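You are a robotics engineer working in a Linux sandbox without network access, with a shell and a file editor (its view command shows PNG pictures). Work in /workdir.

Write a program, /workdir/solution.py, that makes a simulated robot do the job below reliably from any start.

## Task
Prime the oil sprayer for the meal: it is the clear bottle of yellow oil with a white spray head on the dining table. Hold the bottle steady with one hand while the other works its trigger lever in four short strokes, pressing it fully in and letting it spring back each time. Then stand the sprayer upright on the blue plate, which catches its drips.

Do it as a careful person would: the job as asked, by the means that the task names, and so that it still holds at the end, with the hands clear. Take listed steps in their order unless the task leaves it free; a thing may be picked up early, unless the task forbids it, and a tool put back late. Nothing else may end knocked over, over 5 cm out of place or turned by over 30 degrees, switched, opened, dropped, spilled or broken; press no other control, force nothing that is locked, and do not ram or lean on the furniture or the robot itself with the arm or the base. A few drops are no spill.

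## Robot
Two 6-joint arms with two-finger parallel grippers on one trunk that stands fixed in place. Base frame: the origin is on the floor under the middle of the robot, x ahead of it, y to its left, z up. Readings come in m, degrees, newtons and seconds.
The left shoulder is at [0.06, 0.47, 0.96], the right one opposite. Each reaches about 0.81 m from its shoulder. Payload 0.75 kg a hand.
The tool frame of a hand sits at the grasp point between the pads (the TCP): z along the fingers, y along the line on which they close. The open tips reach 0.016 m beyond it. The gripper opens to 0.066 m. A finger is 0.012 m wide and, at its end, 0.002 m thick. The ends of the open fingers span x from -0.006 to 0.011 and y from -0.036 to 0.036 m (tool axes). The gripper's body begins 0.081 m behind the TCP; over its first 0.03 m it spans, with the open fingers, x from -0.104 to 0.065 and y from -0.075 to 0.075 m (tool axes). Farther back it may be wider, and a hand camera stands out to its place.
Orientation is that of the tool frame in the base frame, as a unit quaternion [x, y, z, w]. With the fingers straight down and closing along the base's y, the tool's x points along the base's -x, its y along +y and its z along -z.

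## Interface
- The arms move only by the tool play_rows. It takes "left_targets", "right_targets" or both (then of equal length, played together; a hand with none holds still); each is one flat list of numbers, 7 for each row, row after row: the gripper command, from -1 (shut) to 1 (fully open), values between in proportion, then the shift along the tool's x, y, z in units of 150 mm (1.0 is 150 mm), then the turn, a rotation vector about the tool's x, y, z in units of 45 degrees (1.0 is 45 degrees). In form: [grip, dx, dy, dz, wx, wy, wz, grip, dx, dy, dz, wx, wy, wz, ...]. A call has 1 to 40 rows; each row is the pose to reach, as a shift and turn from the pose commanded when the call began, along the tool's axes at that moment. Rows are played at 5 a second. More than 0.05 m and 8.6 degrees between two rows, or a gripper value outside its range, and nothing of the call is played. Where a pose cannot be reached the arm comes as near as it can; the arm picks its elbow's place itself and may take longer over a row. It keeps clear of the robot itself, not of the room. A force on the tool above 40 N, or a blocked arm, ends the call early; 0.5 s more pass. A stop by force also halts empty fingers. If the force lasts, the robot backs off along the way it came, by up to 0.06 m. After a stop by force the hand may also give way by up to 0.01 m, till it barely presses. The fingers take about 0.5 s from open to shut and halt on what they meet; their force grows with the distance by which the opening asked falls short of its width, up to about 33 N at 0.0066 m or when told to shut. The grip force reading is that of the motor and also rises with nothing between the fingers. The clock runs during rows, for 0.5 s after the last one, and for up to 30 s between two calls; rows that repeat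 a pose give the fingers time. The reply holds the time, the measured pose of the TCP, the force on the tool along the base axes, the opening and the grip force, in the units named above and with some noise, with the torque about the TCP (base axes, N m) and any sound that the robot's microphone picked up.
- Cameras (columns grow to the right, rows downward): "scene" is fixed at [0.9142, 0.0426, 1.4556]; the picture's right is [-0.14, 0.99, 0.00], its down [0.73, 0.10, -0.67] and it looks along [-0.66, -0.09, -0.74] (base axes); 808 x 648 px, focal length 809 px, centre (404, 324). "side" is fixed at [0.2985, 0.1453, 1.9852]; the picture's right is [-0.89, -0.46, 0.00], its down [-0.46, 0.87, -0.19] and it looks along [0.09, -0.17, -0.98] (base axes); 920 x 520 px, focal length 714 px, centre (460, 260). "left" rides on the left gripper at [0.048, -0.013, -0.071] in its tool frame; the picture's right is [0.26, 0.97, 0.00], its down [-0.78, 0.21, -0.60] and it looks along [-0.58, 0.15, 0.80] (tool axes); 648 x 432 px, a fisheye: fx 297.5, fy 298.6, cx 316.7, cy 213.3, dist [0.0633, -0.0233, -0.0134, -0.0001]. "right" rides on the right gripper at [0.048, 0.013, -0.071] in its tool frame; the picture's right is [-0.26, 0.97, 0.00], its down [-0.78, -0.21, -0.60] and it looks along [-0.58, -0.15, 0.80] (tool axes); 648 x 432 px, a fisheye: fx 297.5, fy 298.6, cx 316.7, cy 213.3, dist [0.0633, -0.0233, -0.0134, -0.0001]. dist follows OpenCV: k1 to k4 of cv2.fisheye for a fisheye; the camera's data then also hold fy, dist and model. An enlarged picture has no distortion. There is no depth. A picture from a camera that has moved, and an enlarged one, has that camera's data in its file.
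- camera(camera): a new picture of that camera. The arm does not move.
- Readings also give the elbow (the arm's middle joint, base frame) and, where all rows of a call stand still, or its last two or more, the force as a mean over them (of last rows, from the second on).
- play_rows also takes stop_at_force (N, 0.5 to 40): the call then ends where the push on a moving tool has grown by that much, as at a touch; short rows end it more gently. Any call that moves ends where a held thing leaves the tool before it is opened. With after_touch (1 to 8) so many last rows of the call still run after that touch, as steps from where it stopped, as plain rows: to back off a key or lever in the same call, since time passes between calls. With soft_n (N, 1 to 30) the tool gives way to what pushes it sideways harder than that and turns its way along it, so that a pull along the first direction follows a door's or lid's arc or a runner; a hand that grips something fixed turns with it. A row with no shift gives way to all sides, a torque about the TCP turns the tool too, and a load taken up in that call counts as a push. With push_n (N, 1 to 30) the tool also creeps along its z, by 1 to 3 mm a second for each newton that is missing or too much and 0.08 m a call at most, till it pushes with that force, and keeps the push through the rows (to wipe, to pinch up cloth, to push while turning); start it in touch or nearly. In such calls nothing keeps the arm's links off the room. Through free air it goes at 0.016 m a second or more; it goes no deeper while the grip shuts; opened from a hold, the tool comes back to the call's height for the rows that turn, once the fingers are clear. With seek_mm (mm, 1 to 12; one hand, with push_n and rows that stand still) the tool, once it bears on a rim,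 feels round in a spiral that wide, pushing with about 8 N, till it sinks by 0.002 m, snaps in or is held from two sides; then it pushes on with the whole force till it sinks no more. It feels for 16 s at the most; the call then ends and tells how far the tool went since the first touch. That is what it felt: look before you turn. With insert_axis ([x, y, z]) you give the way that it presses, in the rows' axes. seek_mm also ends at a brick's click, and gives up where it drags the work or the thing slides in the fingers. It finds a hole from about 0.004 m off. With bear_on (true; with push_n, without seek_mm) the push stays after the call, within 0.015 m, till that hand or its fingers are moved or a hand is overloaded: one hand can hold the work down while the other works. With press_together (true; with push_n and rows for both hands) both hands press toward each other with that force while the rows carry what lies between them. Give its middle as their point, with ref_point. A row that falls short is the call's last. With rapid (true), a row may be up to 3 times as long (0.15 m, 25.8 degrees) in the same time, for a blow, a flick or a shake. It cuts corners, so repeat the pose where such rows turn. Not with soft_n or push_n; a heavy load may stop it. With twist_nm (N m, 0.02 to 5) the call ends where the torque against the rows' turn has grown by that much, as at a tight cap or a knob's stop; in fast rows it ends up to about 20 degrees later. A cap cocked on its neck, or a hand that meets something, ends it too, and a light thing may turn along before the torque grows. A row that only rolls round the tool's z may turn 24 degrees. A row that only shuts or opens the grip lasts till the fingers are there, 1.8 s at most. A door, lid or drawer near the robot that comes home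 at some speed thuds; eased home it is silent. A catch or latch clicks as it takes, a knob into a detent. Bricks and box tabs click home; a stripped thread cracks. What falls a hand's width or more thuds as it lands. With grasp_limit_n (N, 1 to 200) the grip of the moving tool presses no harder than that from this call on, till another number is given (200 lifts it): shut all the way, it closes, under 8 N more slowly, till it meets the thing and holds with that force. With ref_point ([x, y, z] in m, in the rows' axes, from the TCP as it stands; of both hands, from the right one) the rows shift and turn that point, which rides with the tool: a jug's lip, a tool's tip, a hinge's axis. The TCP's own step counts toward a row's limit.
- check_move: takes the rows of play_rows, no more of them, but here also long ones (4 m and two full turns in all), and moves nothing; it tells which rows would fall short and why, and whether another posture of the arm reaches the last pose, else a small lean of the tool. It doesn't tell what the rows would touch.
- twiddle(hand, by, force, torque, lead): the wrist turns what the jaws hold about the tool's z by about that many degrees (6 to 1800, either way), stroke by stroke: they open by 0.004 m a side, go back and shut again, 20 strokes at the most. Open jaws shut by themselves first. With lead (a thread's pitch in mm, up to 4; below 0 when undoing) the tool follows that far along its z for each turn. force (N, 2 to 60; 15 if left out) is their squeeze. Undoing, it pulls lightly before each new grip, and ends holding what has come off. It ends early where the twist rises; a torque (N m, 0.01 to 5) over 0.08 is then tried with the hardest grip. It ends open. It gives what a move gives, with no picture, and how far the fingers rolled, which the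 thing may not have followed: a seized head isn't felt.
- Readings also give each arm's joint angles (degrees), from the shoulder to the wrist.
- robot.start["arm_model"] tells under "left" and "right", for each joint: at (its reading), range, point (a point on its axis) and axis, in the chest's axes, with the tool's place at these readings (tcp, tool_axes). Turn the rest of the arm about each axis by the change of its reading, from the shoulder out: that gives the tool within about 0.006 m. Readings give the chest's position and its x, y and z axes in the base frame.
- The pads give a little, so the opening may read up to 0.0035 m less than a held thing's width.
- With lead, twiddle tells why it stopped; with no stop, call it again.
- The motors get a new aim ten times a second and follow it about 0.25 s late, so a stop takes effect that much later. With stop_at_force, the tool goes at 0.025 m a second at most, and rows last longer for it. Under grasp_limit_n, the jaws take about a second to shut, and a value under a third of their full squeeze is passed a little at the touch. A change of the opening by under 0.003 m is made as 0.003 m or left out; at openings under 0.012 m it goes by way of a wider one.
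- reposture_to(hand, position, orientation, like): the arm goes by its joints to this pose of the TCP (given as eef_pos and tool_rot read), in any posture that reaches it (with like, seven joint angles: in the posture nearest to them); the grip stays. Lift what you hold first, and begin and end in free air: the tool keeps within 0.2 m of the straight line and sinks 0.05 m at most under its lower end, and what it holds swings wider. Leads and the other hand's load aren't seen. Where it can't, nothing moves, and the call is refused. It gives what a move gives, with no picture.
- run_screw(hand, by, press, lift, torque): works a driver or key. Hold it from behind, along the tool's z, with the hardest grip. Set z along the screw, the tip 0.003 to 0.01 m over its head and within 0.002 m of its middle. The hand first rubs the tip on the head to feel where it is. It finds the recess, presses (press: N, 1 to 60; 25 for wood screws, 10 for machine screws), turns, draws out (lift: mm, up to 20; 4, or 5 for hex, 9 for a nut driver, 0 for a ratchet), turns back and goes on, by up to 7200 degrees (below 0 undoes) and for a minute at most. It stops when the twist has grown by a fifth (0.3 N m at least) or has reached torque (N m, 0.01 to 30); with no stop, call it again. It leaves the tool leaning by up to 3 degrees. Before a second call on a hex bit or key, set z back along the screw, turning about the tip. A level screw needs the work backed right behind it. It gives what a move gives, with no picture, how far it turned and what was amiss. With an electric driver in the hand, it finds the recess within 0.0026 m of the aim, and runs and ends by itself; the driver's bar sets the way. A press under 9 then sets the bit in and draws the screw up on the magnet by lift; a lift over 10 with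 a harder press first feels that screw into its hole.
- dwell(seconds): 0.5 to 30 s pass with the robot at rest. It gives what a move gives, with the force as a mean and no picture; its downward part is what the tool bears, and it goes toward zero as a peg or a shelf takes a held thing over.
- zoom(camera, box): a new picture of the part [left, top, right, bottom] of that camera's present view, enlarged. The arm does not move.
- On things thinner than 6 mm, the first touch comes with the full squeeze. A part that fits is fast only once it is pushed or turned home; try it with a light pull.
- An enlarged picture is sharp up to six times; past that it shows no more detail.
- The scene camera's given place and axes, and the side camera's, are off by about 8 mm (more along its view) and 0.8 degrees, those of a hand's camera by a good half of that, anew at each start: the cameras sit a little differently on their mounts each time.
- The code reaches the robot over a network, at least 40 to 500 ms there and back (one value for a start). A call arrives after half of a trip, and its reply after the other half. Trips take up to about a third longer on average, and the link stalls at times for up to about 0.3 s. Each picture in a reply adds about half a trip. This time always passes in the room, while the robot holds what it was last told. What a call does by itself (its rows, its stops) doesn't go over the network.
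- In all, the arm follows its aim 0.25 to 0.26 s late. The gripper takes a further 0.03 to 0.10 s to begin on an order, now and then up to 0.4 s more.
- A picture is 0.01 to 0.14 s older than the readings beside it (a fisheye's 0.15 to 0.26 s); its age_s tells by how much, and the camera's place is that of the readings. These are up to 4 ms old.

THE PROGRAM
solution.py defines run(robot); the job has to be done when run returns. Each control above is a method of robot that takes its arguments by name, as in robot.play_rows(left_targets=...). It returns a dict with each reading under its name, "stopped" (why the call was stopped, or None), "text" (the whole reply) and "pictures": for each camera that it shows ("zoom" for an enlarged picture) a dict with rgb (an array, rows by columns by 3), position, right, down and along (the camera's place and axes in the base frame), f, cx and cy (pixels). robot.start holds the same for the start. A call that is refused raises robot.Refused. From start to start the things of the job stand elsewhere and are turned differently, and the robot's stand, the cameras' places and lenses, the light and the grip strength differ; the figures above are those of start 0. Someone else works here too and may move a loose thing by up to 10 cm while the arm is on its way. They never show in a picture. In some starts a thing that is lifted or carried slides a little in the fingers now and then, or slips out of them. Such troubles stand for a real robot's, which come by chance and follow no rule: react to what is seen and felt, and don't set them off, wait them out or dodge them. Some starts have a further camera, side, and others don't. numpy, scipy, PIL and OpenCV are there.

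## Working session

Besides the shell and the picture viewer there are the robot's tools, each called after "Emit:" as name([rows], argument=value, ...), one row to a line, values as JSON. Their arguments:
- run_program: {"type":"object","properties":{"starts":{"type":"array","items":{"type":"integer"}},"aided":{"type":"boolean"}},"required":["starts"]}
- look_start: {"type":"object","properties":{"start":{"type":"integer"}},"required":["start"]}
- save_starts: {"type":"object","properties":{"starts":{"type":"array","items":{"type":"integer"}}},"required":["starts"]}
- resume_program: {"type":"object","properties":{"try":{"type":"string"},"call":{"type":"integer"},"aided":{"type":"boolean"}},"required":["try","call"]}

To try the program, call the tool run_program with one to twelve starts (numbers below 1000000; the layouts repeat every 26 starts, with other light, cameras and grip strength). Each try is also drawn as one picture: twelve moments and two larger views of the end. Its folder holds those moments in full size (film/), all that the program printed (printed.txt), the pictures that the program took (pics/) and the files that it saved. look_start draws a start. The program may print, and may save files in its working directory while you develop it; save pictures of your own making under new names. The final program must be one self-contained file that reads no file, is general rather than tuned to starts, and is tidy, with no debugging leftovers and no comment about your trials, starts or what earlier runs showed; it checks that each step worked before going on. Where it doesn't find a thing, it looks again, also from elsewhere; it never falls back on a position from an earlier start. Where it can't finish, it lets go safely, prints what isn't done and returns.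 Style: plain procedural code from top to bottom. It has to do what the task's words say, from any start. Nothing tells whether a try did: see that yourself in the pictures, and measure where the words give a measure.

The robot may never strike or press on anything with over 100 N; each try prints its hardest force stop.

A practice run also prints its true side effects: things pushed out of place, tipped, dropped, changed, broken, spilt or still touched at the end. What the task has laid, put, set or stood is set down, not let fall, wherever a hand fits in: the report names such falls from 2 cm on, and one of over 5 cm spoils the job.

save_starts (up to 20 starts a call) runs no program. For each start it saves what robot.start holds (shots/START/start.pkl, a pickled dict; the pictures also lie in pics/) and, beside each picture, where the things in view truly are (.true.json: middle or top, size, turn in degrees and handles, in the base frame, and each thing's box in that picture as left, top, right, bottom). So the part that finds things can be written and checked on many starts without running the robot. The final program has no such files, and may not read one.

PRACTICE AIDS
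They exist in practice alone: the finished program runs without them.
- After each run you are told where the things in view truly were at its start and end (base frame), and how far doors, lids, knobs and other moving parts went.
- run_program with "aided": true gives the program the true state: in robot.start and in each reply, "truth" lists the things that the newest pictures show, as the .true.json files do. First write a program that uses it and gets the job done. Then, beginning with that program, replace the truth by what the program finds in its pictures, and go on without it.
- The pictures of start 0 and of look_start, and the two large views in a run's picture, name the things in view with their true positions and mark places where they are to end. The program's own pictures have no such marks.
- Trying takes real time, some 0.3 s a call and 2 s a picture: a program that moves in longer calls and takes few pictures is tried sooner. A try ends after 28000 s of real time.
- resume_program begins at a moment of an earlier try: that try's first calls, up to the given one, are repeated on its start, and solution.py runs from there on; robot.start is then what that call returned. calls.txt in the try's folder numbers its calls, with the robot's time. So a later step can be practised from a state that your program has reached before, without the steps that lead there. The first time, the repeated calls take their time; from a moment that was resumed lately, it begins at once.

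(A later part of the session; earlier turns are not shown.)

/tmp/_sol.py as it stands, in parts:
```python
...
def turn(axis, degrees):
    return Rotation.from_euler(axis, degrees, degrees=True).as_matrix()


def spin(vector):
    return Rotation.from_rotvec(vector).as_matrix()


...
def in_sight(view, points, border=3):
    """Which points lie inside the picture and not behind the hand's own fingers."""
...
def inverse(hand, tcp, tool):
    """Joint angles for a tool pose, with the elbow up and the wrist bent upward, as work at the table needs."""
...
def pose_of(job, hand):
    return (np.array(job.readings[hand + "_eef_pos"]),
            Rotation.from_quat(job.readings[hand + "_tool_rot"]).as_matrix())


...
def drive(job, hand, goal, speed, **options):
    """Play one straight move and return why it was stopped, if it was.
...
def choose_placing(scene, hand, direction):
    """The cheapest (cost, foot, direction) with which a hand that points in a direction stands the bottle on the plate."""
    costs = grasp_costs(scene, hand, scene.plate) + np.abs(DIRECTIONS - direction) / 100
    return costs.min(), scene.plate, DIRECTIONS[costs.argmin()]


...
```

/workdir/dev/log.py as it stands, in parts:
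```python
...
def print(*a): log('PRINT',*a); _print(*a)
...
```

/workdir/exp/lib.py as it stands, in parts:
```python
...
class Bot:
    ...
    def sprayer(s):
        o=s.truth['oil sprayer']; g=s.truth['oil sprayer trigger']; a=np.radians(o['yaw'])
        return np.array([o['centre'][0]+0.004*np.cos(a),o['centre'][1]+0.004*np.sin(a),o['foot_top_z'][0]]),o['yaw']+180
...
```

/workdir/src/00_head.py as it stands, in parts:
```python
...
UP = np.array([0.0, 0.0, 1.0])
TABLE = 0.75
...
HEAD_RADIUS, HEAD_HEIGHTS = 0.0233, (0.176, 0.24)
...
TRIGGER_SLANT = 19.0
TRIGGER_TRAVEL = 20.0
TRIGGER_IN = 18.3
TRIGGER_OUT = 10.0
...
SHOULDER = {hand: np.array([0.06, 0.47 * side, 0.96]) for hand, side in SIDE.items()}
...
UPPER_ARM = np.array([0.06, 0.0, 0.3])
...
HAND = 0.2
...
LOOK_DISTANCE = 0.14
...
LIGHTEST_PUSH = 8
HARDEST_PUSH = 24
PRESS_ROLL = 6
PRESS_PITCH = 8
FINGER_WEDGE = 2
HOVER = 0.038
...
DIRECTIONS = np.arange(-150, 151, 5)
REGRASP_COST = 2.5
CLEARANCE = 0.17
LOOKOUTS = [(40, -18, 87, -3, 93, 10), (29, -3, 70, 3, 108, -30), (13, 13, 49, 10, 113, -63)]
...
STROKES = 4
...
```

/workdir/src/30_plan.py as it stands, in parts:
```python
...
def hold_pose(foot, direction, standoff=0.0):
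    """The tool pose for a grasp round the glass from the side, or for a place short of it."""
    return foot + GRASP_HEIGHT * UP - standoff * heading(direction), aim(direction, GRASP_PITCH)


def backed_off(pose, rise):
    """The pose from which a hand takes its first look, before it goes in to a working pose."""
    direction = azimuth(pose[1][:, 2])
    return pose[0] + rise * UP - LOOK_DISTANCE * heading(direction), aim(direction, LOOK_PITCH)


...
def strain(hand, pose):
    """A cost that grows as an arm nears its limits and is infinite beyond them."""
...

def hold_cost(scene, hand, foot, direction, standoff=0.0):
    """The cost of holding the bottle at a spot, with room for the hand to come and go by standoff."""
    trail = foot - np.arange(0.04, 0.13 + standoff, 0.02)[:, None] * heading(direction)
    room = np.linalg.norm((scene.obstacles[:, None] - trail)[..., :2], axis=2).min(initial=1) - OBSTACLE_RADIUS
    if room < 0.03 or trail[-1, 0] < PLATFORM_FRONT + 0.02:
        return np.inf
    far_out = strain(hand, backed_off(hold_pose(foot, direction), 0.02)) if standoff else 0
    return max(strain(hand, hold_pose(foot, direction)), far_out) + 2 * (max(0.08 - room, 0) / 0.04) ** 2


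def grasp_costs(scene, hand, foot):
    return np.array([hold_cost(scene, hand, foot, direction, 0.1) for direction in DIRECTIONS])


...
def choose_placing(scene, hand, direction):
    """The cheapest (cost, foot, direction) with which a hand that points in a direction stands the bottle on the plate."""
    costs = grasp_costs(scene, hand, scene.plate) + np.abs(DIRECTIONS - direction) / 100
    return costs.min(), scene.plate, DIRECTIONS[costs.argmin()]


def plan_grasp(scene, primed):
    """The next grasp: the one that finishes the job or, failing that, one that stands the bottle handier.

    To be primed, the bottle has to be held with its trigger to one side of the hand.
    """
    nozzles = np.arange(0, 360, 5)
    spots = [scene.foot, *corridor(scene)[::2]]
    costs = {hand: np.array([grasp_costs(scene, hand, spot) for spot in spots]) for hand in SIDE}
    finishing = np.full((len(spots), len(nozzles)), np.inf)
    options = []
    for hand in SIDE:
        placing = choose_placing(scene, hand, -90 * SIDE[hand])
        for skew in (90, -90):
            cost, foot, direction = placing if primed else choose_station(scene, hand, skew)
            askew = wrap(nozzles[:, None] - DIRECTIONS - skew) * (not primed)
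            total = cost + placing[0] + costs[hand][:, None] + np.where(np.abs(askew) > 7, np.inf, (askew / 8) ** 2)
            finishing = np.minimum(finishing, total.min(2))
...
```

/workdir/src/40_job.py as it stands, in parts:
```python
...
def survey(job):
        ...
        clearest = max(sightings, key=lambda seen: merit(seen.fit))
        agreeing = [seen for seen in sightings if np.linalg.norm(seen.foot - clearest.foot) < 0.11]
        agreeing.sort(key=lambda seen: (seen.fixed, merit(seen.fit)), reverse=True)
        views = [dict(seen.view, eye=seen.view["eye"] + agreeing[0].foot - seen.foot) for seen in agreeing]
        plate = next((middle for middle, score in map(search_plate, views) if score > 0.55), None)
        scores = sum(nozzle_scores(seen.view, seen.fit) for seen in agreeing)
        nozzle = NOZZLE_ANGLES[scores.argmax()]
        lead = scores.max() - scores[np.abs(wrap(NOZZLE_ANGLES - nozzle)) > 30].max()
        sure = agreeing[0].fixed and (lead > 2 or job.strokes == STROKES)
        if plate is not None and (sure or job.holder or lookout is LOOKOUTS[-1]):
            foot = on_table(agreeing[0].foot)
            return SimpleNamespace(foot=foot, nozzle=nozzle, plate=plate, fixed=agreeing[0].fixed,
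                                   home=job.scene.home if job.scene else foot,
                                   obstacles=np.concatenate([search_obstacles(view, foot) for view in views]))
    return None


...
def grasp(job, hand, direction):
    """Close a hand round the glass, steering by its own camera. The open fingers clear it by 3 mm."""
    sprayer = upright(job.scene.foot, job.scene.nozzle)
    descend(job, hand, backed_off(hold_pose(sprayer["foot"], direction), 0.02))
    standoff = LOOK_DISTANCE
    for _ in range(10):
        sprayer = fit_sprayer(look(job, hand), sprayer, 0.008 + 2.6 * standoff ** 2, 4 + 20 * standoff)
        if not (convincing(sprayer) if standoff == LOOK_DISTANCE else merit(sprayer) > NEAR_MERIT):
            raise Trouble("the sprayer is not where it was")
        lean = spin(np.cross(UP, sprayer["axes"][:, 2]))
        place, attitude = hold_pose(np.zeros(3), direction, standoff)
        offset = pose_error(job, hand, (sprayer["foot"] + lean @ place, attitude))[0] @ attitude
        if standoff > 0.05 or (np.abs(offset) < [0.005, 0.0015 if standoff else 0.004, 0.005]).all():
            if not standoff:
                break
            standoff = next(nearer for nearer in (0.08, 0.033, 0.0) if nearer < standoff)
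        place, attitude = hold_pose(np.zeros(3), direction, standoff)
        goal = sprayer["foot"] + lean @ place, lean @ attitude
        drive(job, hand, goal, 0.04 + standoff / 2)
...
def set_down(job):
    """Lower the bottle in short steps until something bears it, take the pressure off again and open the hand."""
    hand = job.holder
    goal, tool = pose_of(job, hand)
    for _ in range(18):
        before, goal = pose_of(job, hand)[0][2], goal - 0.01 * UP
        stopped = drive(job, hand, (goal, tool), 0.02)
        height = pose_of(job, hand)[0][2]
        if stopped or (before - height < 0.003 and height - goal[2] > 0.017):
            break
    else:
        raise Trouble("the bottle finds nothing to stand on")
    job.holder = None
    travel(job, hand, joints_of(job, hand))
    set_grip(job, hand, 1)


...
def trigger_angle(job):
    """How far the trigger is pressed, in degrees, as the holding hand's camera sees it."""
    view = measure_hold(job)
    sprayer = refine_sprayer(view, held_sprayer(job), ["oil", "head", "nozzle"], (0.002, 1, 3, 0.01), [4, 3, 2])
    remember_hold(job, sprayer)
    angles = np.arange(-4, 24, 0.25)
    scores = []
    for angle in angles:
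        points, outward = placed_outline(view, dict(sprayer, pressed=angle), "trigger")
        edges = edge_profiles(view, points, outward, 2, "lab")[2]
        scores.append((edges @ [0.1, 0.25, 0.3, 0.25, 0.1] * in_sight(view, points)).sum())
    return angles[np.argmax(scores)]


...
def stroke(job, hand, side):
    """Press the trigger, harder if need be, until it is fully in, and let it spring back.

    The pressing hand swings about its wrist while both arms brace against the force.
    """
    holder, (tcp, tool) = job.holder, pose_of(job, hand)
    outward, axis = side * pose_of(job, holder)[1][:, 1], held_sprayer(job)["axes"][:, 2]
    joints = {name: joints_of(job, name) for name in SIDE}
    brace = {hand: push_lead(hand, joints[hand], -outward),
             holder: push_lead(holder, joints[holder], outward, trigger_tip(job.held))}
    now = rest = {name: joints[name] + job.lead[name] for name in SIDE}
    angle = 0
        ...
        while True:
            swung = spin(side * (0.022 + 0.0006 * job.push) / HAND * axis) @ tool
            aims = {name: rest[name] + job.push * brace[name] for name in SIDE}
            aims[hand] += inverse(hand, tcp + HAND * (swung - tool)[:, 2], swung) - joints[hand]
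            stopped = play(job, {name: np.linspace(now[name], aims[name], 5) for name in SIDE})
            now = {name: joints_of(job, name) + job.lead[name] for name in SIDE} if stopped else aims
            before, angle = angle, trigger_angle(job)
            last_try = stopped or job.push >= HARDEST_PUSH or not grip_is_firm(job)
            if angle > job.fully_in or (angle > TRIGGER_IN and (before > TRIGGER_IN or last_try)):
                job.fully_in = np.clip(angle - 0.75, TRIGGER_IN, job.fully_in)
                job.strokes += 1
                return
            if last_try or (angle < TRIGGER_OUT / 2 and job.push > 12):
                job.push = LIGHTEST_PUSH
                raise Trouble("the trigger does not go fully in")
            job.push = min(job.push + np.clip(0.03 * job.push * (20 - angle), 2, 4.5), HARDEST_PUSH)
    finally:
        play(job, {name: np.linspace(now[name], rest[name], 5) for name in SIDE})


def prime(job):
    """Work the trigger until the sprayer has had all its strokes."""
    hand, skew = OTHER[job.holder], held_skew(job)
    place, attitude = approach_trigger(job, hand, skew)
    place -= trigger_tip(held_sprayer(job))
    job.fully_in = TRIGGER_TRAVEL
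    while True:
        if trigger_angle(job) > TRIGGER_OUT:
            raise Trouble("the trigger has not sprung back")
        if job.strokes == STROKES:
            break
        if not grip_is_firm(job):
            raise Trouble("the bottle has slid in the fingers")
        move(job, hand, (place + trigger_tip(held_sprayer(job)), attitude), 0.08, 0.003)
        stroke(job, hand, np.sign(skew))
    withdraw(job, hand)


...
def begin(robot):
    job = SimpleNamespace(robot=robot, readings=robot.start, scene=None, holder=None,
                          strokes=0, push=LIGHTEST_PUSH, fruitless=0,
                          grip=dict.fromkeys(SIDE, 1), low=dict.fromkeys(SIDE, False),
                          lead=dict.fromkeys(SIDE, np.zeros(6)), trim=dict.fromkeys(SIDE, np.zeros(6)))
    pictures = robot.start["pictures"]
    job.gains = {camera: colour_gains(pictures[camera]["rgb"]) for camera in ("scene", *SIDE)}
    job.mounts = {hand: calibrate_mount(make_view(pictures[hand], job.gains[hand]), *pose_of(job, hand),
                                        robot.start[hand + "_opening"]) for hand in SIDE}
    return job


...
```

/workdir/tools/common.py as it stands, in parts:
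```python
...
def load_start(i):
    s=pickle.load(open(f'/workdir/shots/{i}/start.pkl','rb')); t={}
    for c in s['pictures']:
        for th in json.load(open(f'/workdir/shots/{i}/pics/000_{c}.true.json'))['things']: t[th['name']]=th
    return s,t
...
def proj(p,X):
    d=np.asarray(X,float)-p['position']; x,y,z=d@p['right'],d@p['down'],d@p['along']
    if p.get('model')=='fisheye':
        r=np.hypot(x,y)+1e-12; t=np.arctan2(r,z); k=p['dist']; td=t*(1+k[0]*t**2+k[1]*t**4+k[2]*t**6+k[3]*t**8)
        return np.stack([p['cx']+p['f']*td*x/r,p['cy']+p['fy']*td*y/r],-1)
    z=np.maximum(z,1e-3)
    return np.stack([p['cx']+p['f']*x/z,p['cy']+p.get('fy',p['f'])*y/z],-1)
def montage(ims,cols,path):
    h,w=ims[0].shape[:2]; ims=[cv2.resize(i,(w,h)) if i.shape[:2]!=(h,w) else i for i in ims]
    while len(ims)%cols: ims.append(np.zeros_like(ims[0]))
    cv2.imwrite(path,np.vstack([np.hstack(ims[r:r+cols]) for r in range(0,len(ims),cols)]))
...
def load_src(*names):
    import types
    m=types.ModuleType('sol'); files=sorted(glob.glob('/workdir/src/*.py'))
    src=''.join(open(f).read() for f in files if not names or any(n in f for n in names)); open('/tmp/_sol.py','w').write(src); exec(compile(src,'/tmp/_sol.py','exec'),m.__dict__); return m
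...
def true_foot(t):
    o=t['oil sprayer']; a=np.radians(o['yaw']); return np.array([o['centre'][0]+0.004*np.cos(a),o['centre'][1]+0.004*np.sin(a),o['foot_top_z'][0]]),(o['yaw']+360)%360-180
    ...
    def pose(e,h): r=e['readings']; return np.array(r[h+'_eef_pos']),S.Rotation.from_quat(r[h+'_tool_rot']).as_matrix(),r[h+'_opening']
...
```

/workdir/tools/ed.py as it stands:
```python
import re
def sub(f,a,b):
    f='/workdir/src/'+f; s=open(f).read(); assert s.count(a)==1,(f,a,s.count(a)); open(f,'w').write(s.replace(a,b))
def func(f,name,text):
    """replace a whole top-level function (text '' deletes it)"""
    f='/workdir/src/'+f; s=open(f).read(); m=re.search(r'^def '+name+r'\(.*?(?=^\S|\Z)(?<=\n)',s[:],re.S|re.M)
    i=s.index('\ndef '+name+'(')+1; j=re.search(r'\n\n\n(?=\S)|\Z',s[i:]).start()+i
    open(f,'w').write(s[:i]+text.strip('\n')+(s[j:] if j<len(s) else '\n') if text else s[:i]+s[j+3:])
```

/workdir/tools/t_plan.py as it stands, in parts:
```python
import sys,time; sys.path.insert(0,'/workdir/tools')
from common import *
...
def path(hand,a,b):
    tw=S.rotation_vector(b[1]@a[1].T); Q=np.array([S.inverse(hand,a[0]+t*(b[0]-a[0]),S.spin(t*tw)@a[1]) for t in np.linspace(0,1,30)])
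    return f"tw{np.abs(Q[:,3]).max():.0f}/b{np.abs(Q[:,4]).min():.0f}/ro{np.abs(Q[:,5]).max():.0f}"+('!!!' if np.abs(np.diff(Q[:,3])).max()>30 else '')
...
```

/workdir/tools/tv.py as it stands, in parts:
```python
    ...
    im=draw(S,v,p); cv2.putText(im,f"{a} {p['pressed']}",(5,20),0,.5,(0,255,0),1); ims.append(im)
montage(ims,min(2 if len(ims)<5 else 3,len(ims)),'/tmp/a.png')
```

```bash
cd /workdir
cat tools/t_plan.py; cat > /tmp/e.py <<'EOF'
import sys; sys.path.insert(0,'/workdir/tools')
from ed import *
sub('00_head.py',"REGRASP_COST = 2.5","REGRASP_COST = 2.5\nEASY_LIFT, EASY_LOWERING = 2.06, 2.14")
sub('30_plan.py','''def hold_cost(scene, hand, foot, direction, standoff=0.0):''','''def burden(hand, pose):
    """A measure of the weight on the shoulder. From about 0.12 above EASY_LIFT on, it cannot raise the bottle."""
    tcp, wrist = (np.linalg.norm((pose[0] - back * pose[1][:, 2] - SHOULDER[hand])[:2]) for back in (0, HAND))
    return (turn("y", inverse(hand, *pose)[1]) @ UPPER_ARM)[0] + wrist + 2 * tcp


def hold_cost(scene, hand, foot, direction, standoff=0.0, easy=EASY_LIFT):''')
sub('30_plan.py','''    far_out = strain(hand, backed_off(hold_pose(foot, direction), 0.02)) if standoff else 0
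    return max(strain(hand, hold_pose(foot, direction)), far_out) + 2 * (max(0.08 - room, 0) / 0.04) ** 2
''','''    pose = hold_pose(foot, direction)
    return max(strain(hand, pose), strain(hand, backed_off(pose, 0.02)) if standoff else 0) \\
        + 2 * (max(0.08 - room, 0) / 0.04) ** 2 + (max(burden(hand, pose) - easy, 0) / 0.05) ** 2
''')
func('30_plan.py','grasp_costs','''
def grasp_costs(scene, hand, foot, easy=EASY_LIFT):
    return np.array([hold_cost(scene, hand, foot, direction, 0.1, easy) for direction in DIRECTIONS])
''')
sub('30_plan.py',"grasp_costs(scene, hand, scene.plate) +","grasp_costs(scene, hand, scene.plate, EASY_LOWERING) +")
sub('30_plan.py',"def plan_grasp(scene, primed):","def plan_grasp(scene, primed, tried):")
sub('30_plan.py',"""    To be primed, the bottle has to be held with its trigger to one side of the hand.
""","""    To be primed, the bottle has to be held with its trigger to one side of the hand.
    A grasp costs more each time that it has been tried at this spot.
""")
sub('30_plan.py',"""    finishing = np.full(""","""    for hand, direction, foot in tried:
        costs[hand][0] += 0.7 * (np.abs(DIRECTIONS - direction) < 12) * (np.linalg.norm(foot - scene.foot) < 0.04)
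    finishing = np.full(""")
sub('40_job.py',"""job.strokes == STROKES)
    job.fruitless += 1
""","""job.strokes == STROKES, job.tried)
    job.tried.append((plan.hand, plan.grasp, job.scene.foot))
    job.fruitless += 1
""")
sub('40_job.py',"fruitless=0,","tried=[], fruitless=0,")
# first look: keep the height plausible
sub('40_job.py','''        lean = spin(np.cross(UP, sprayer["axes"][:, 2]))
''','''        if standoff == LOOK_DISTANCE:
            sprayer["foot"][2] = max(sprayer["foot"][2], TABLE - 0.01)
        lean = spin(np.cross(UP, sprayer["axes"][:, 2]))
''')
sub('40_job.py','''        stopped = drive(job, hand, (goal, tool), 0.02)
        height = pose_of(job, hand)[0][2]
        if stopped or (before - height < 0.003 and height - goal[2] > 0.017):
''','''        drive(job, hand, (goal, tool), 0.02)
        height = pose_of(job, hand)[0][2]
        if (before - height < 0.003 and height - goal[2] > 0.017) or job.readings[hand + "_opening"] < HEAD_RADIUS:
''')
# trigger
sub('40_job.py',"scores.append((edges @ [0.1, 0.25, 0.3, 0.25, 0.1] * in_sight(view, points)).sum())","scores.append((edges @ [0.1, 0.25, 0.3, 0.25, 0.1] - 0.3) @ in_sight(view, points))")
sub('40_job.py','''            if angle > job.fully_in or (angle > TRIGGER_IN and (before > TRIGGER_IN or last_try)):
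                job.fully_in = np.clip(angle - 0.75, TRIGGER_IN, job.fully_in)
                job.strokes += 1
                return
''','''            at_stop = max(angle, before) > TRIGGER_IN and (angle - before < 0.6 or last_try)
            if at_stop:
                job.fully_in = min(max(angle, before) - 0.6, job.fully_in)
            if at_stop or angle > job.fully_in:
                job.strokes += 1
                return
''')
sub('40_job.py','''    """Press the trigger, harder if need be, until it is fully in, and let it spring back.

''','''    """Press the trigger ever harder until it is seen at its stop or goes no farther, and let it spring back.

''')
sub('00_head.py',"TRIGGER_TRAVEL = 20.0\nTRIGGER_IN = 18.3","TRIGGER_STOP = 20.4\nTRIGGER_IN = 17.7")
sub('40_job.py',"job.fully_in = TRIGGER_TRAVEL","job.fully_in = TRIGGER_STOP")
sub('00_head.py',"HARDEST_PUSH = 24","HARDEST_PUSH = 26")
sub('00_head.py',"FINGER_WEDGE = 2","FINGER_WEDGE = -4")
EOF
python3 /tmp/e.py
```

```text
import sys,time; sys.path.insert(0,'/workdir/tools')
from common import *
S=load_src()
def path(hand,a,b):
    tw=S.rotation_vector(b[1]@a[1].T); Q=np.array([S.inverse(hand,a[0]+t*(b[0]-a[0]),S.spin(t*tw)@a[1]) for t in np.linspace(0,1,30)])
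    return f"tw{np.abs(Q[:,3]).max():.0f}/b{np.abs(Q[:,4]).min():.0f}/ro{np.abs(Q[:,5]).max():.0f}"+('!!!' if np.abs(np.diff(Q[:,3])).max()>30 else '')
for i in range(26):
    s,T=load_start(i); f,nz=true_foot(T); pl=np.array([*T['side plate']['centre'][:2],.75])
    if 'mug' not in T: T['mug']={'centre':[.62,-.37 if i not in(9,18,22,25) else -.2]}
    ob=np.array([np.array([*T[n]['centre'][:2],.75])+[a,b,0] for n,r in(('mug',.015),('tea jug',.04)) if n in T for a,b in((r,0),(-r,0),(0,r),(0,-r))]).reshape(-1,3)
    sc=S.SimpleNamespace(foot=f,nozzle=nz,plate=pl,obstacles=ob,home=f); line=f'{i:2d}'; t0=time.time()
    for step in range(4):
        p=S.plan_grasp(sc,False); g=S.hold_pose(sc.foot,p.grasp); st=S.hold_pose(p.foot+S.HOVER*S.UP,p.direction)
        line+=f" | {p.hand[0]} g{p.grasp}->{p.direction} at {p.foot[:2].round(2)} fin {p.final} c{p.cost:.1f} {path(p.hand,S.backed_off(g,.02),S.hold_pose(sc.foot,p.grasp,.08))} {path(p.hand,g,st)}"
        if p.final:
            p.side=np.sign(S.wrap(sc.nozzle-p.grasp))
            pr=S.press_pose(S.upright(p.foot+S.HOVER*S.UP,p.direction+90*p.side),p.side,S.READY_GAP)
            line+=f" lev {S.leverage(p.foot,p.direction+90):.2f} {path(S.OTHER[p.hand],S.backed_off(pr,-.03),pr)}"; break
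        sc.foot=p.foot; sc.nozzle+=p.direction-p.grasp
    print(line)
```

```bash
cd /workdir; cat > tools/t_plan.py <<'EOF'
import sys,time; sys.path.insert(0,'/workdir/tools')
from common import *
from multiprocessing import Pool
S=load_src()
def one(i):
    s,T=load_start(i); f,nz=true_foot(T); pl=np.array([*T['side plate']['centre'][:2],.75])
    if 'mug' not in T: T['mug']={'centre':[.62,-.37 if i not in(9,18,22,25) else -.2]}
    ob=np.array([np.array([*T[n]['centre'][:2],.75])+[a,b,0] for n,r in(('mug',.015),('tea jug',.04)) if n in T for a,b in((r,0),(-r,0),(0,r),(0,-r))]).reshape(-1,3)
    sc=S.SimpleNamespace(foot=f,nozzle=nz,plate=pl,obstacles=ob,home=f); line=f'{i:2d} {f[:2].round(2)} P{pl[:2].round(2)}'; t0=time.time()
    B=lambda h,f,d:S.burden(h,S.hold_pose(f,d))
    for step in range(4):
        p=S.plan_grasp(sc,False,[])
        line+=f" | {p.hand[0]} {p.grasp}>{p.direction:.0f} {'PLATE' if np.allclose(p.foot,pl) else p.foot[:2].round(2)} c{p.cost:.1f} B{B(p.hand,sc.foot,p.grasp):.2f}>{B(p.hand,p.foot,p.direction):.2f}"
        if p.final:
            c,_,d=S.choose_placing(sc,p.hand,p.direction); line+=f" put {d} B{B(p.hand,pl,d):.2f}"; break
        sc.foot=p.foot; sc.nozzle+=p.direction-p.grasp
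    return line+f' {time.time()-t0:.0f}s'
with Pool(2) as p: print('\n'.join(p.map(one,range(26))))
EOF
export OMP_NUM_THREADS=1 OPENBLAS_NUM_THREADS=1; time python3 tools/t_plan.py
```

```text
 0 [ 0.49 -0.13] P[0.51 0.07] | r 55>78 [ 0.49 -0.09] c3.0 B1.69>1.82 put 50 B2.19 0s
 1 [ 0.34 -0.22] P[0.54 0.02] | r 125>-30 [ 0.4  -0.15] c6.9 B1.38>1.63 | r 110>70 [ 0.42 -0.13] c1.7 B1.59>1.53 put 60 B2.15 1s
 2 [ 0.59 -0.2 ] P[0.51 0.04] | r -20>92 PLATE c13.9 B1.93>2.22 put 70 B2.15 0s
 3 [ 0.63 -0.19] P[0.49 0.07] | r 0>88 [ 0.57 -0.07] c9.2 B2.02>2.13 put 55 B2.17 1s
 4 [ 0.54 -0.13] P[0.51 0.07] | r 30>80 [ 0.53 -0.09] c4.1 B1.80>1.95 put 50 B2.19 0s
 5 [ 0.62 -0.17] P[0.51 0.12] | r 35>30 [ 0.57 -0.03] c27.9 B1.97>2.09 | r 50>30 [ 0.57 -0.03] c27.4 B2.09>2.09 | r 50>30 [ 0.57 -0.03] c26.8 B2.09>2.09 | r 70>15 [ 0.57 -0.03] c23.4 B2.13>2.12 2s
 6 [ 0.56 -0.04] P[0.51 0.12] | r 10>65 [ 0.56 -0.04] c18.4 B2.09>2.08 | l -45>-80 PLATE c14.3 B2.22>1.83 put -80 B1.83 0s
 7 [ 0.56 -0.13] P[0.51 0.07] | r -30>75 [ 0.56 -0.13] c12.2 B2.04>1.94 | r -25>85 [ 0.55 -0.09] c7.3 B2.02>2.01 put 50 B2.19 1s
 8 [ 0.61 -0.13] P[0.51 0.12] | r -15>70 [ 0.57 -0.03] c22.7 B2.10>2.12 | l -50>-80 PLATE c16.3 B2.24>1.83 put -80 B1.83 1s
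 9 [ 0.46 -0.06] P[0.47 0.12] | r 70>10 [ 0.46 -0.05] c3.5 B1.79>1.85 | l -40>-75 PLATE c0.7 B2.04>1.71 put -75 B1.71 0s
10 [ 0.54 -0.19] P[ 0.48 -0.02] | r -45>88 PLATE c2.4 B1.93>1.99 put 85 B1.98 0s
11 [ 0.53 -0.18] P[0.48 0.05] | r -5>60 [ 0.53 -0.18] c5.4 B1.77>1.74 | r -15>78 [ 0.52 -0.11] c2.6 B1.81>1.86 put 75 B2.11 1s
12 [ 0.59 -0.17] P[0.51 0.07] | r -15>20 [ 0.59 -0.17] c12.1 B1.98>1.88 | r -10>88 [ 0.56 -0.09] c9.4 B1.96>2.08 put 50 B2.19 1s
13 [ 0.52 -0.03] P[0.49 0.24] | l -30>-85 [0.51 0.04] c2.6 B2.11>2.00 put -85 B1.63 0s
14 [ 0.61 -0.19] P[0.48 0.02] | r 30>92 PLATE c1.1 B1.89>2.08 put 90 B2.07 0s
15 [ 0.54 -0.18] P[0.56 0.07] | r -25>85 [ 0.54 -0.18] c20.5 B1.85>1.85 | r -15>85 [ 0.55 -0.09] c17.5 B1.81>2.01 put 50 B2.30 1s
16 [ 0.34 -0.15] P[ 0.52 -0.06] | l -85>-45 [ 0.37 -0.13] c8.7 B2.14>2.13 | r 105>82 PLATE c0.8 B1.54>1.99 put 80 B1.98 1s
17 [ 0.53 -0.16] P[0.52 0.06] | r 80>-35 [ 0.53 -0.16] c9.2 B1.81>1.91 | r 75>80 [ 0.53 -0.1 ] c5.3 B1.79>1.91 put 50 B2.21 1s
18 [ 0.47 -0.11] P[0.48 0.16] | r 70>60 [ 0.47 -0.  ] c4.4 B1.69>1.93 | l -15>-90 [ 0.47 -0.  ] c1.8 B1.99>2.02 put -90 B1.72 1s
19 [ 0.34 -0.17] P[ 0.55 -0.03] | r 115>120 [ 0.41 -0.12] c5.4 B1.43>1.75 | r -20>68 [ 0.39 -0.13] c1.3 B1.70>1.43 put 65 B2.08 1s
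20 [ 0.37 -0.14] P[ 0.55 -0.03] | r 105>20 [ 0.41 -0.11] c4.6 B1.51>1.54 | r 100>72 [ 0.41 -0.11] c1.1 B1.66>1.55 put 70 B2.09 1s
21 [ 0.68 -0.13] P[ 0.51 -0.01] | r 40>10 [ 0.64 -0.1 ] c22.3 B2.21>2.17 | r 45>88 PLATE c4.8 B2.15>2.08 put 85 B2.07 1s
22 [ 0.52 -0.04] P[0.49 0.25] | r -10>75 [0.51 0.03] c6.9 B2.07>2.12 | l -90>-82 [0.51 0.05] c1.6 B2.06>1.96 put -80 B1.59 1s
23 [ 0.32 -0.2 ] P[0.53 0.01] | r 125>120 [ 0.41 -0.11] c6.2 B1.35>1.75 | r -25>72 [ 0.41 -0.11] c1.4 B1.74>1.55 put 70 B2.10 1s
24 [ 0.52 -0.13] P[0.51 0.07] | r -5>78 [ 0.52 -0.09] c3.5 B1.82>1.89 put 50 B2.19 0s
25 [ 0.52 -0.05] P[0.51 0.12] | r 0>70 [ 0.52 -0.04] c9.8 B2.00>1.97 | l -50>-80 PLATE c6.4 B2.14>1.83 put -80 B1.83 0s
real	0m10.246s
user	0m18.811s
sys	0m0.147s
```

```bash
cd /workdir; python3 - <<'EOF'
import sys; sys.path.insert(0,'tools')
from common import *
S=load_src(); ims=[]
xs=np.arange(.95,.1,-.002); ys=np.arange(.55,-.65,-.002)
P=np.stack([*np.meshgrid(xs,ys,indexing='ij'),np.full((len(xs),len(ys)),.75)],-1)
for i in (5,6,15,21,22,13,1,23,10):
    s,T=load_start(i); p=s['pictures'].get('side',s['pictures']['scene']); p={k:(np.array(v) if isinstance(v,list) else v) for k,v in p.items()}
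    uv=proj(p,P).astype(np.float32); im=cv2.remap(p['rgb'][:,:,::-1].copy(),uv[...,0],uv[...,1],cv2.INTER_LINEAR)
    for x in np.arange(.2,.91,.1): cv2.line(im,(0,int((.95-x)/.002)),(12,int((.95-x)/.002)),(0,255,0)); cv2.putText(im,f'{x:.1f}',(14,int((.95-x)/.002)+4),0,.4,(0,255,0))
    cv2.line(im,(275,0),(275,425),(0,255,0)); cv2.putText(im,f"{i} {'side' if 'side' in s['pictures'] else 'scene'}",(50,20),0,.6,(0,0,255),2); ims.append(im)
montage(ims,3,'/tmp/a.png')
EOF
```

```text
(no output)
```

View /tmp/a.png

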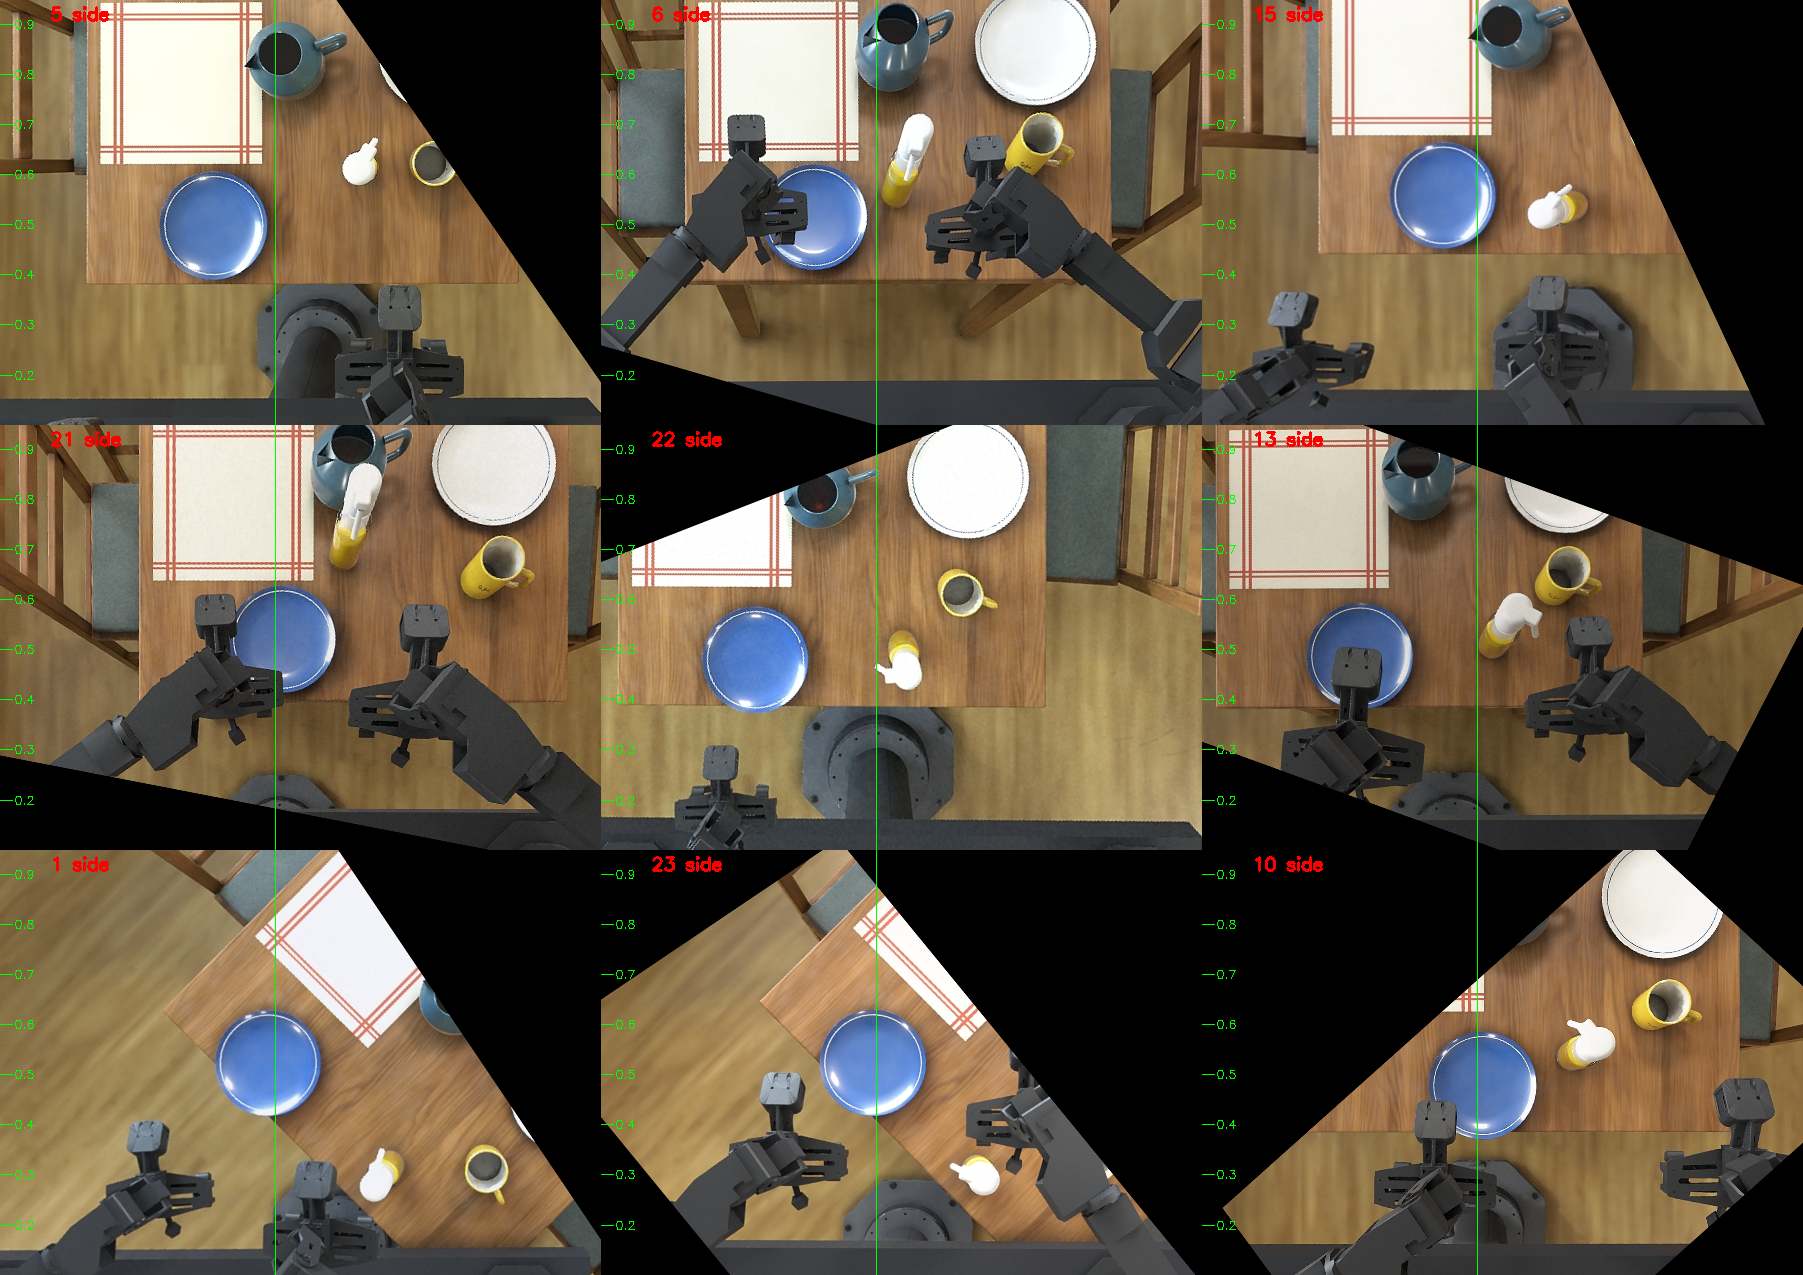

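```bash
cd /workdir; ls; wc -l src/*; cat src/00_head.py; cat src/30_plan.py
```

```text
__pycache__
bak
dev
exp
pics
runs
shots
solution.py
src
start0
tools
   73 src/00_head.py
  464 src/10_vision.py
  158 src/20_motion.py
  137 src/30_plan.py
  415 src/40_job.py
 1247 total
from contextlib import suppress
from types import SimpleNamespace

import cv2
import numpy as np
from scipy.ndimage import gaussian_filter1d, map_coordinates, maximum_filter1d
from scipy.spatial.transform import Rotation

UP = np.array([0.0, 0.0, 1.0])
TABLE = 0.75
PLATE_RADIUS = 0.105
PLATE_RIM = 0.02
PLATE_FLOOR = 0.008
OBSTACLE_RADIUS = 0.04
OIL_RADIUS, OIL_HEIGHTS = 0.0277, (0.005, 0.095)
HEAD_RADIUS, HEAD_HEIGHTS = 0.0233, (0.176, 0.24)
PIVOT = np.array([0.0313, 0.0, 0.22])
TRIGGER_RADIUS = 0.005
TRIGGER_LENGTH = 0.054
TRIGGER_SLANT = 19.0
TRIGGER_STOP = 20.4
TRIGGER_IN = 17.7
TRIGGER_OUT = 10.0
NEAR_MERIT, FAR_MERIT = 1.45, 2.1
NOZZLE_ANGLES = np.arange(-180, 180, 4)
FINGER = np.array([[-0.0223, 0.0056, -0.04], [-0.0018, 0.0, 0.0178], [0.0079, 0.0, 0.0178],
                   [0.0079, 0.0027, 0.0178], [0.0162, 0.0191, -0.022]])

SIDE = {"left": 1, "right": -1}
OTHER = {"left": "right", "right": "left"}
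SHOULDER = {hand: np.array([0.06, 0.47 * side, 0.96]) for hand, side in SIDE.items()}
MIRROR = {"left": np.array([-1, 1, 1, -1, 1, -1]), "right": np.ones(6)}
UPPER_ARM = np.array([0.06, 0.0, 0.3])
FOREARM = 0.3
HAND = 0.2
SAG = np.array([0.0, -1.3, -0.55, 0.0, 0.0, 0.0])
SLACK = np.array([0.15, 1.05, 0.5, 0.0, 0.0, 0.0])
SLACK_GAIN = 10
GIVE = np.array([0.38, 0.32, 0.3, 0.45, 0.45, 3.0])
WEIGHT = 3.5
ROW_UNITS = np.repeat([0.15, np.radians(45)], 3)

PLATFORM_FRONT = 0.18
GRASP_HEIGHT = 0.112
GRASP_PITCH = 15
LOOK_PITCH = 30
LOOK_DISTANCE = 0.14
PRESS_POINT = np.array([0.05, 0.0, 0.18])
PRESS_OVERLAP = 0.009
LIGHTEST_PUSH = 8
HARDEST_PUSH = 26
PRESS_ROLL = 6
PRESS_PITCH = 8
FINGER_WEDGE = -4
HOVER = 0.038
LEG = 0.05
DIRECTIONS = np.arange(-150, 151, 5)
REGRASP_COST = 2.5
EASY_LIFT, EASY_LOWERING = 2.06, 2.14
CLEARANCE = 0.17
LOOKOUTS = [(40, -18, 87, -3, 93, 10), (29, -3, 70, 3, 108, -30), (13, 13, 49, 10, 113, -63)]
HELD_OPENING = 0.058
GREATEST_SKEW = 16
READY_GAP = 0.024
STROKES = 4
ATTEMPTS = 30
FRUITLESS_GRASPS = 4


class Trouble(Exception):
    """A step did not go as planned."""




# ---------------------------------------------------------------- planning

def hold_pose(foot, direction, standoff=0.0):
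    """The tool pose for a grasp round the glass from the side, or for a place short of it."""
    return foot + GRASP_HEIGHT * UP - standoff * heading(direction), aim(direction, GRASP_PITCH)


def backed_off(pose, rise):
    """The pose from which a hand takes its first look, before it goes in to a working pose."""
    direction = azimuth(pose[1][:, 2])
    return pose[0] + rise * UP - LOOK_DISTANCE * heading(direction), aim(direction, LOOK_PITCH)


def trigger_tip(sprayer):
    return sprayer["foot"] + sprayer["axes"] @ PRESS_POINT


def press_pose(sprayer, skew, standoff=0.0):
    """The tool pose that has the side of the fingers ready before the trigger, or a place short of it.

    skew is the angle from the holding hand's direction to the nozzle. Whatever it is, the two hands face
    each other, so that the push goes straight onto a holding finger and does not tip the bottle between the pads.
    """
    side = np.sign(skew)
    axes = sprayer["axes"] @ turn("z", 90 * side - skew)
    return (trigger_tip(sprayer) + axes @ [READY_GAP, side * (PRESS_OVERLAP - standoff), 0],
            axes @ turn("y", PRESS_ROLL) @ aim(side * (90 + FINGER_WEDGE), PRESS_PITCH))


def strain(hand, pose):
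    """A cost that grows as an arm nears its limits and is infinite beyond them."""
    stretch = np.linalg.norm(pose[0] - HAND * pose[1][:, 2] - SHOULDER[hand])
    _, shoulder, _, twist, bend, _ = inverse(hand, *pose)
    excess = np.array([(stretch - 0.51) / 0.07, (0.3 - stretch) / 0.1, (shoulder - 50) / 13,
                       (abs(twist) - 115) / 35, (-bend - 70) / 30])
    return np.inf if excess.max() > 1 else (np.maximum(excess, 0) ** 2).sum()


def burden(hand, pose):
    """A measure of the weight on the shoulder. From about 0.12 above EASY_LIFT on, it cannot raise the bottle."""
    tcp, wrist = (np.linalg.norm((pose[0] - back * pose[1][:, 2] - SHOULDER[hand])[:2]) for back in (0, HAND))
    return (turn("y", inverse(hand, *pose)[1]) @ UPPER_ARM)[0] + wrist + 2 * tcp


def hold_cost(scene, hand, foot, direction, standoff=0.0, easy=EASY_LIFT):
    """The cost of holding the bottle at a spot, with room for the hand to come and go by standoff."""
    trail = foot - np.arange(0.04, 0.13 + standoff, 0.02)[:, None] * heading(direction)
    room = np.linalg.norm((scene.obstacles[:, None] - trail)[..., :2], axis=2).min(initial=1) - OBSTACLE_RADIUS
    if room < 0.03 or trail[-1, 0] < PLATFORM_FRONT + 0.02:
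        return np.inf
    pose = hold_pose(foot, direction)
    return max(strain(hand, pose), strain(hand, backed_off(pose, 0.02)) if standoff else 0) \
        + 2 * (max(0.08 - room, 0) / 0.04) ** 2 + (max(burden(hand, pose) - easy, 0) / 0.05) ** 2


def grasp_costs(scene, hand, foot, easy=EASY_LIFT):
    return np.array([hold_cost(scene, hand, foot, direction, 0.1, easy) for direction in DIRECTIONS])


def way_clear(scene, hand, start, end):
    """Whether the held bottle can go straight from one (foot, direction) to another."""
    return all(np.isfinite(hold_cost(scene, hand, start[0] + part * (end[0] - start[0]),
                                     start[1] + part * (end[1] - start[1])))
               for part in np.linspace(0.15, 0.85, 6))


def leverage(foot, direction):
    """The longer of the lever arms that a push in a direction has about the arms' base joints."""
    return max(abs(np.cross(foot - shoulder, heading(direction))[2]) for shoulder in SHOULDER.values())


def corridor(scene):
    """Spots on the free stretch of table between the plate and the place where the sprayer was found."""
    way = (scene.home - scene.plate) * [1, 1, 0]
    return [scene.plate + away * unit(way) for away in np.arange(PLATE_RADIUS + 0.06, np.linalg.norm(way) + 0.02, 0.03)]


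def choose_station(scene, hand, skew):
    """The cheapest (cost, foot, direction) at which one hand holds the bottle for the other to press.

    skew is the angle from the holding hand's direction to the nozzle.
    """
    stations = []
    for foot in (scene.plate, *corridor(scene)):
        away = np.linalg.norm(foot - scene.plate)
        for direction in -SIDE[hand] * np.arange(50, 131, 2.5):
            pressing = press_pose(upright(foot + HOVER * UP, direction + skew), skew)
            cost = hold_cost(scene, hand, foot, direction) + (0.5 + 2 * away) * (away > 0) \
                + (max(leverage(foot, direction + 90) - 0.44, 0) / 0.04) ** 2 \
                + max(strain(OTHER[hand], pose) for pose in (pressing, backed_off(pressing, -0.03)))
            stations.append((cost, foot, direction))
    return min(stations, key=lambda station: station[0])


def choose_placing(scene, hand, direction):
    """The cheapest (cost, foot, direction) with which a hand that points in a direction stands the bottle on the plate."""
    costs = grasp_costs(scene, hand, scene.plate, EASY_LOWERING) + np.abs(DIRECTIONS - direction) / 100
    return costs.min(), scene.plate, DIRECTIONS[costs.argmin()]


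def plan_grasp(scene, primed, tried):
    """The next grasp: the one that finishes the job or, failing that, one that stands the bottle handier.

    To be primed, the bottle has to be held with its trigger to one side of the hand.
    A grasp costs more each time that it has been tried at this spot.
    """
    nozzles = np.arange(0, 360, 5)
    spots = [scene.foot, *corridor(scene)[::2]]
    costs = {hand: np.array([grasp_costs(scene, hand, spot) for spot in spots]) for hand in SIDE}
    for hand, direction, foot in tried:
        costs[hand][0] += 0.7 * (np.abs(DIRECTIONS - direction) < 12) * (np.linalg.norm(foot - scene.foot) < 0.04)
    finishing = np.full((len(spots), len(nozzles)), np.inf)
    options = []
    for hand in SIDE:
        placing = choose_placing(scene, hand, -90 * SIDE[hand])
        for skew in (90, -90):
            cost, foot, direction = placing if primed else choose_station(scene, hand, skew)
            askew = wrap(nozzles[:, None] - DIRECTIONS - skew) * (not primed)
            total = cost + placing[0] + costs[hand][:, None] + np.where(np.abs(askew) > 7, np.inf, (askew / 8) ** 2)
            finishing = np.minimum(finishing, total.min(2))
            options += [(value, hand, DIRECTIONS[k], foot, direction, True)
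                        for k, value in enumerate(total[0, round(scene.nozzle / 5) % len(nozzles)]) if value < np.inf]
    detour = 2 * REGRASP_COST + np.abs(wrap(nozzles[:, None] - nozzles)) / 30
    finishing = np.minimum(finishing, (finishing[:, None] + detour).min(2))
    turns = DIRECTIONS - DIRECTIONS[:, None]
    for hand in SIDE:
        for spot, leaving, remaining in zip(spots, costs[hand], finishing):
            total = REGRASP_COST + costs[hand][0][:, None] + leaving + np.abs(turns) / 200 \
                + maximum_filter1d(remaining, 5, mode="wrap")[(round(scene.nozzle / 5) + turns // 5) % len(nozzles)]
            options += [(total[i, k], hand, DIRECTIONS[i], spot, DIRECTIONS[k], False)
                        for i, k in np.argwhere(total < np.inf)]
    for cost, hand, grasp, foot, direction, final in sorted(options, key=lambda option: option[0]):
        if way_clear(scene, hand, (scene.foot, grasp), (foot, direction)):
            return SimpleNamespace(hand=hand, grasp=grasp, foot=foot, direction=direction, final=final, cost=cost)
    raise Trouble("no hand can take the sprayer where it stands")
```

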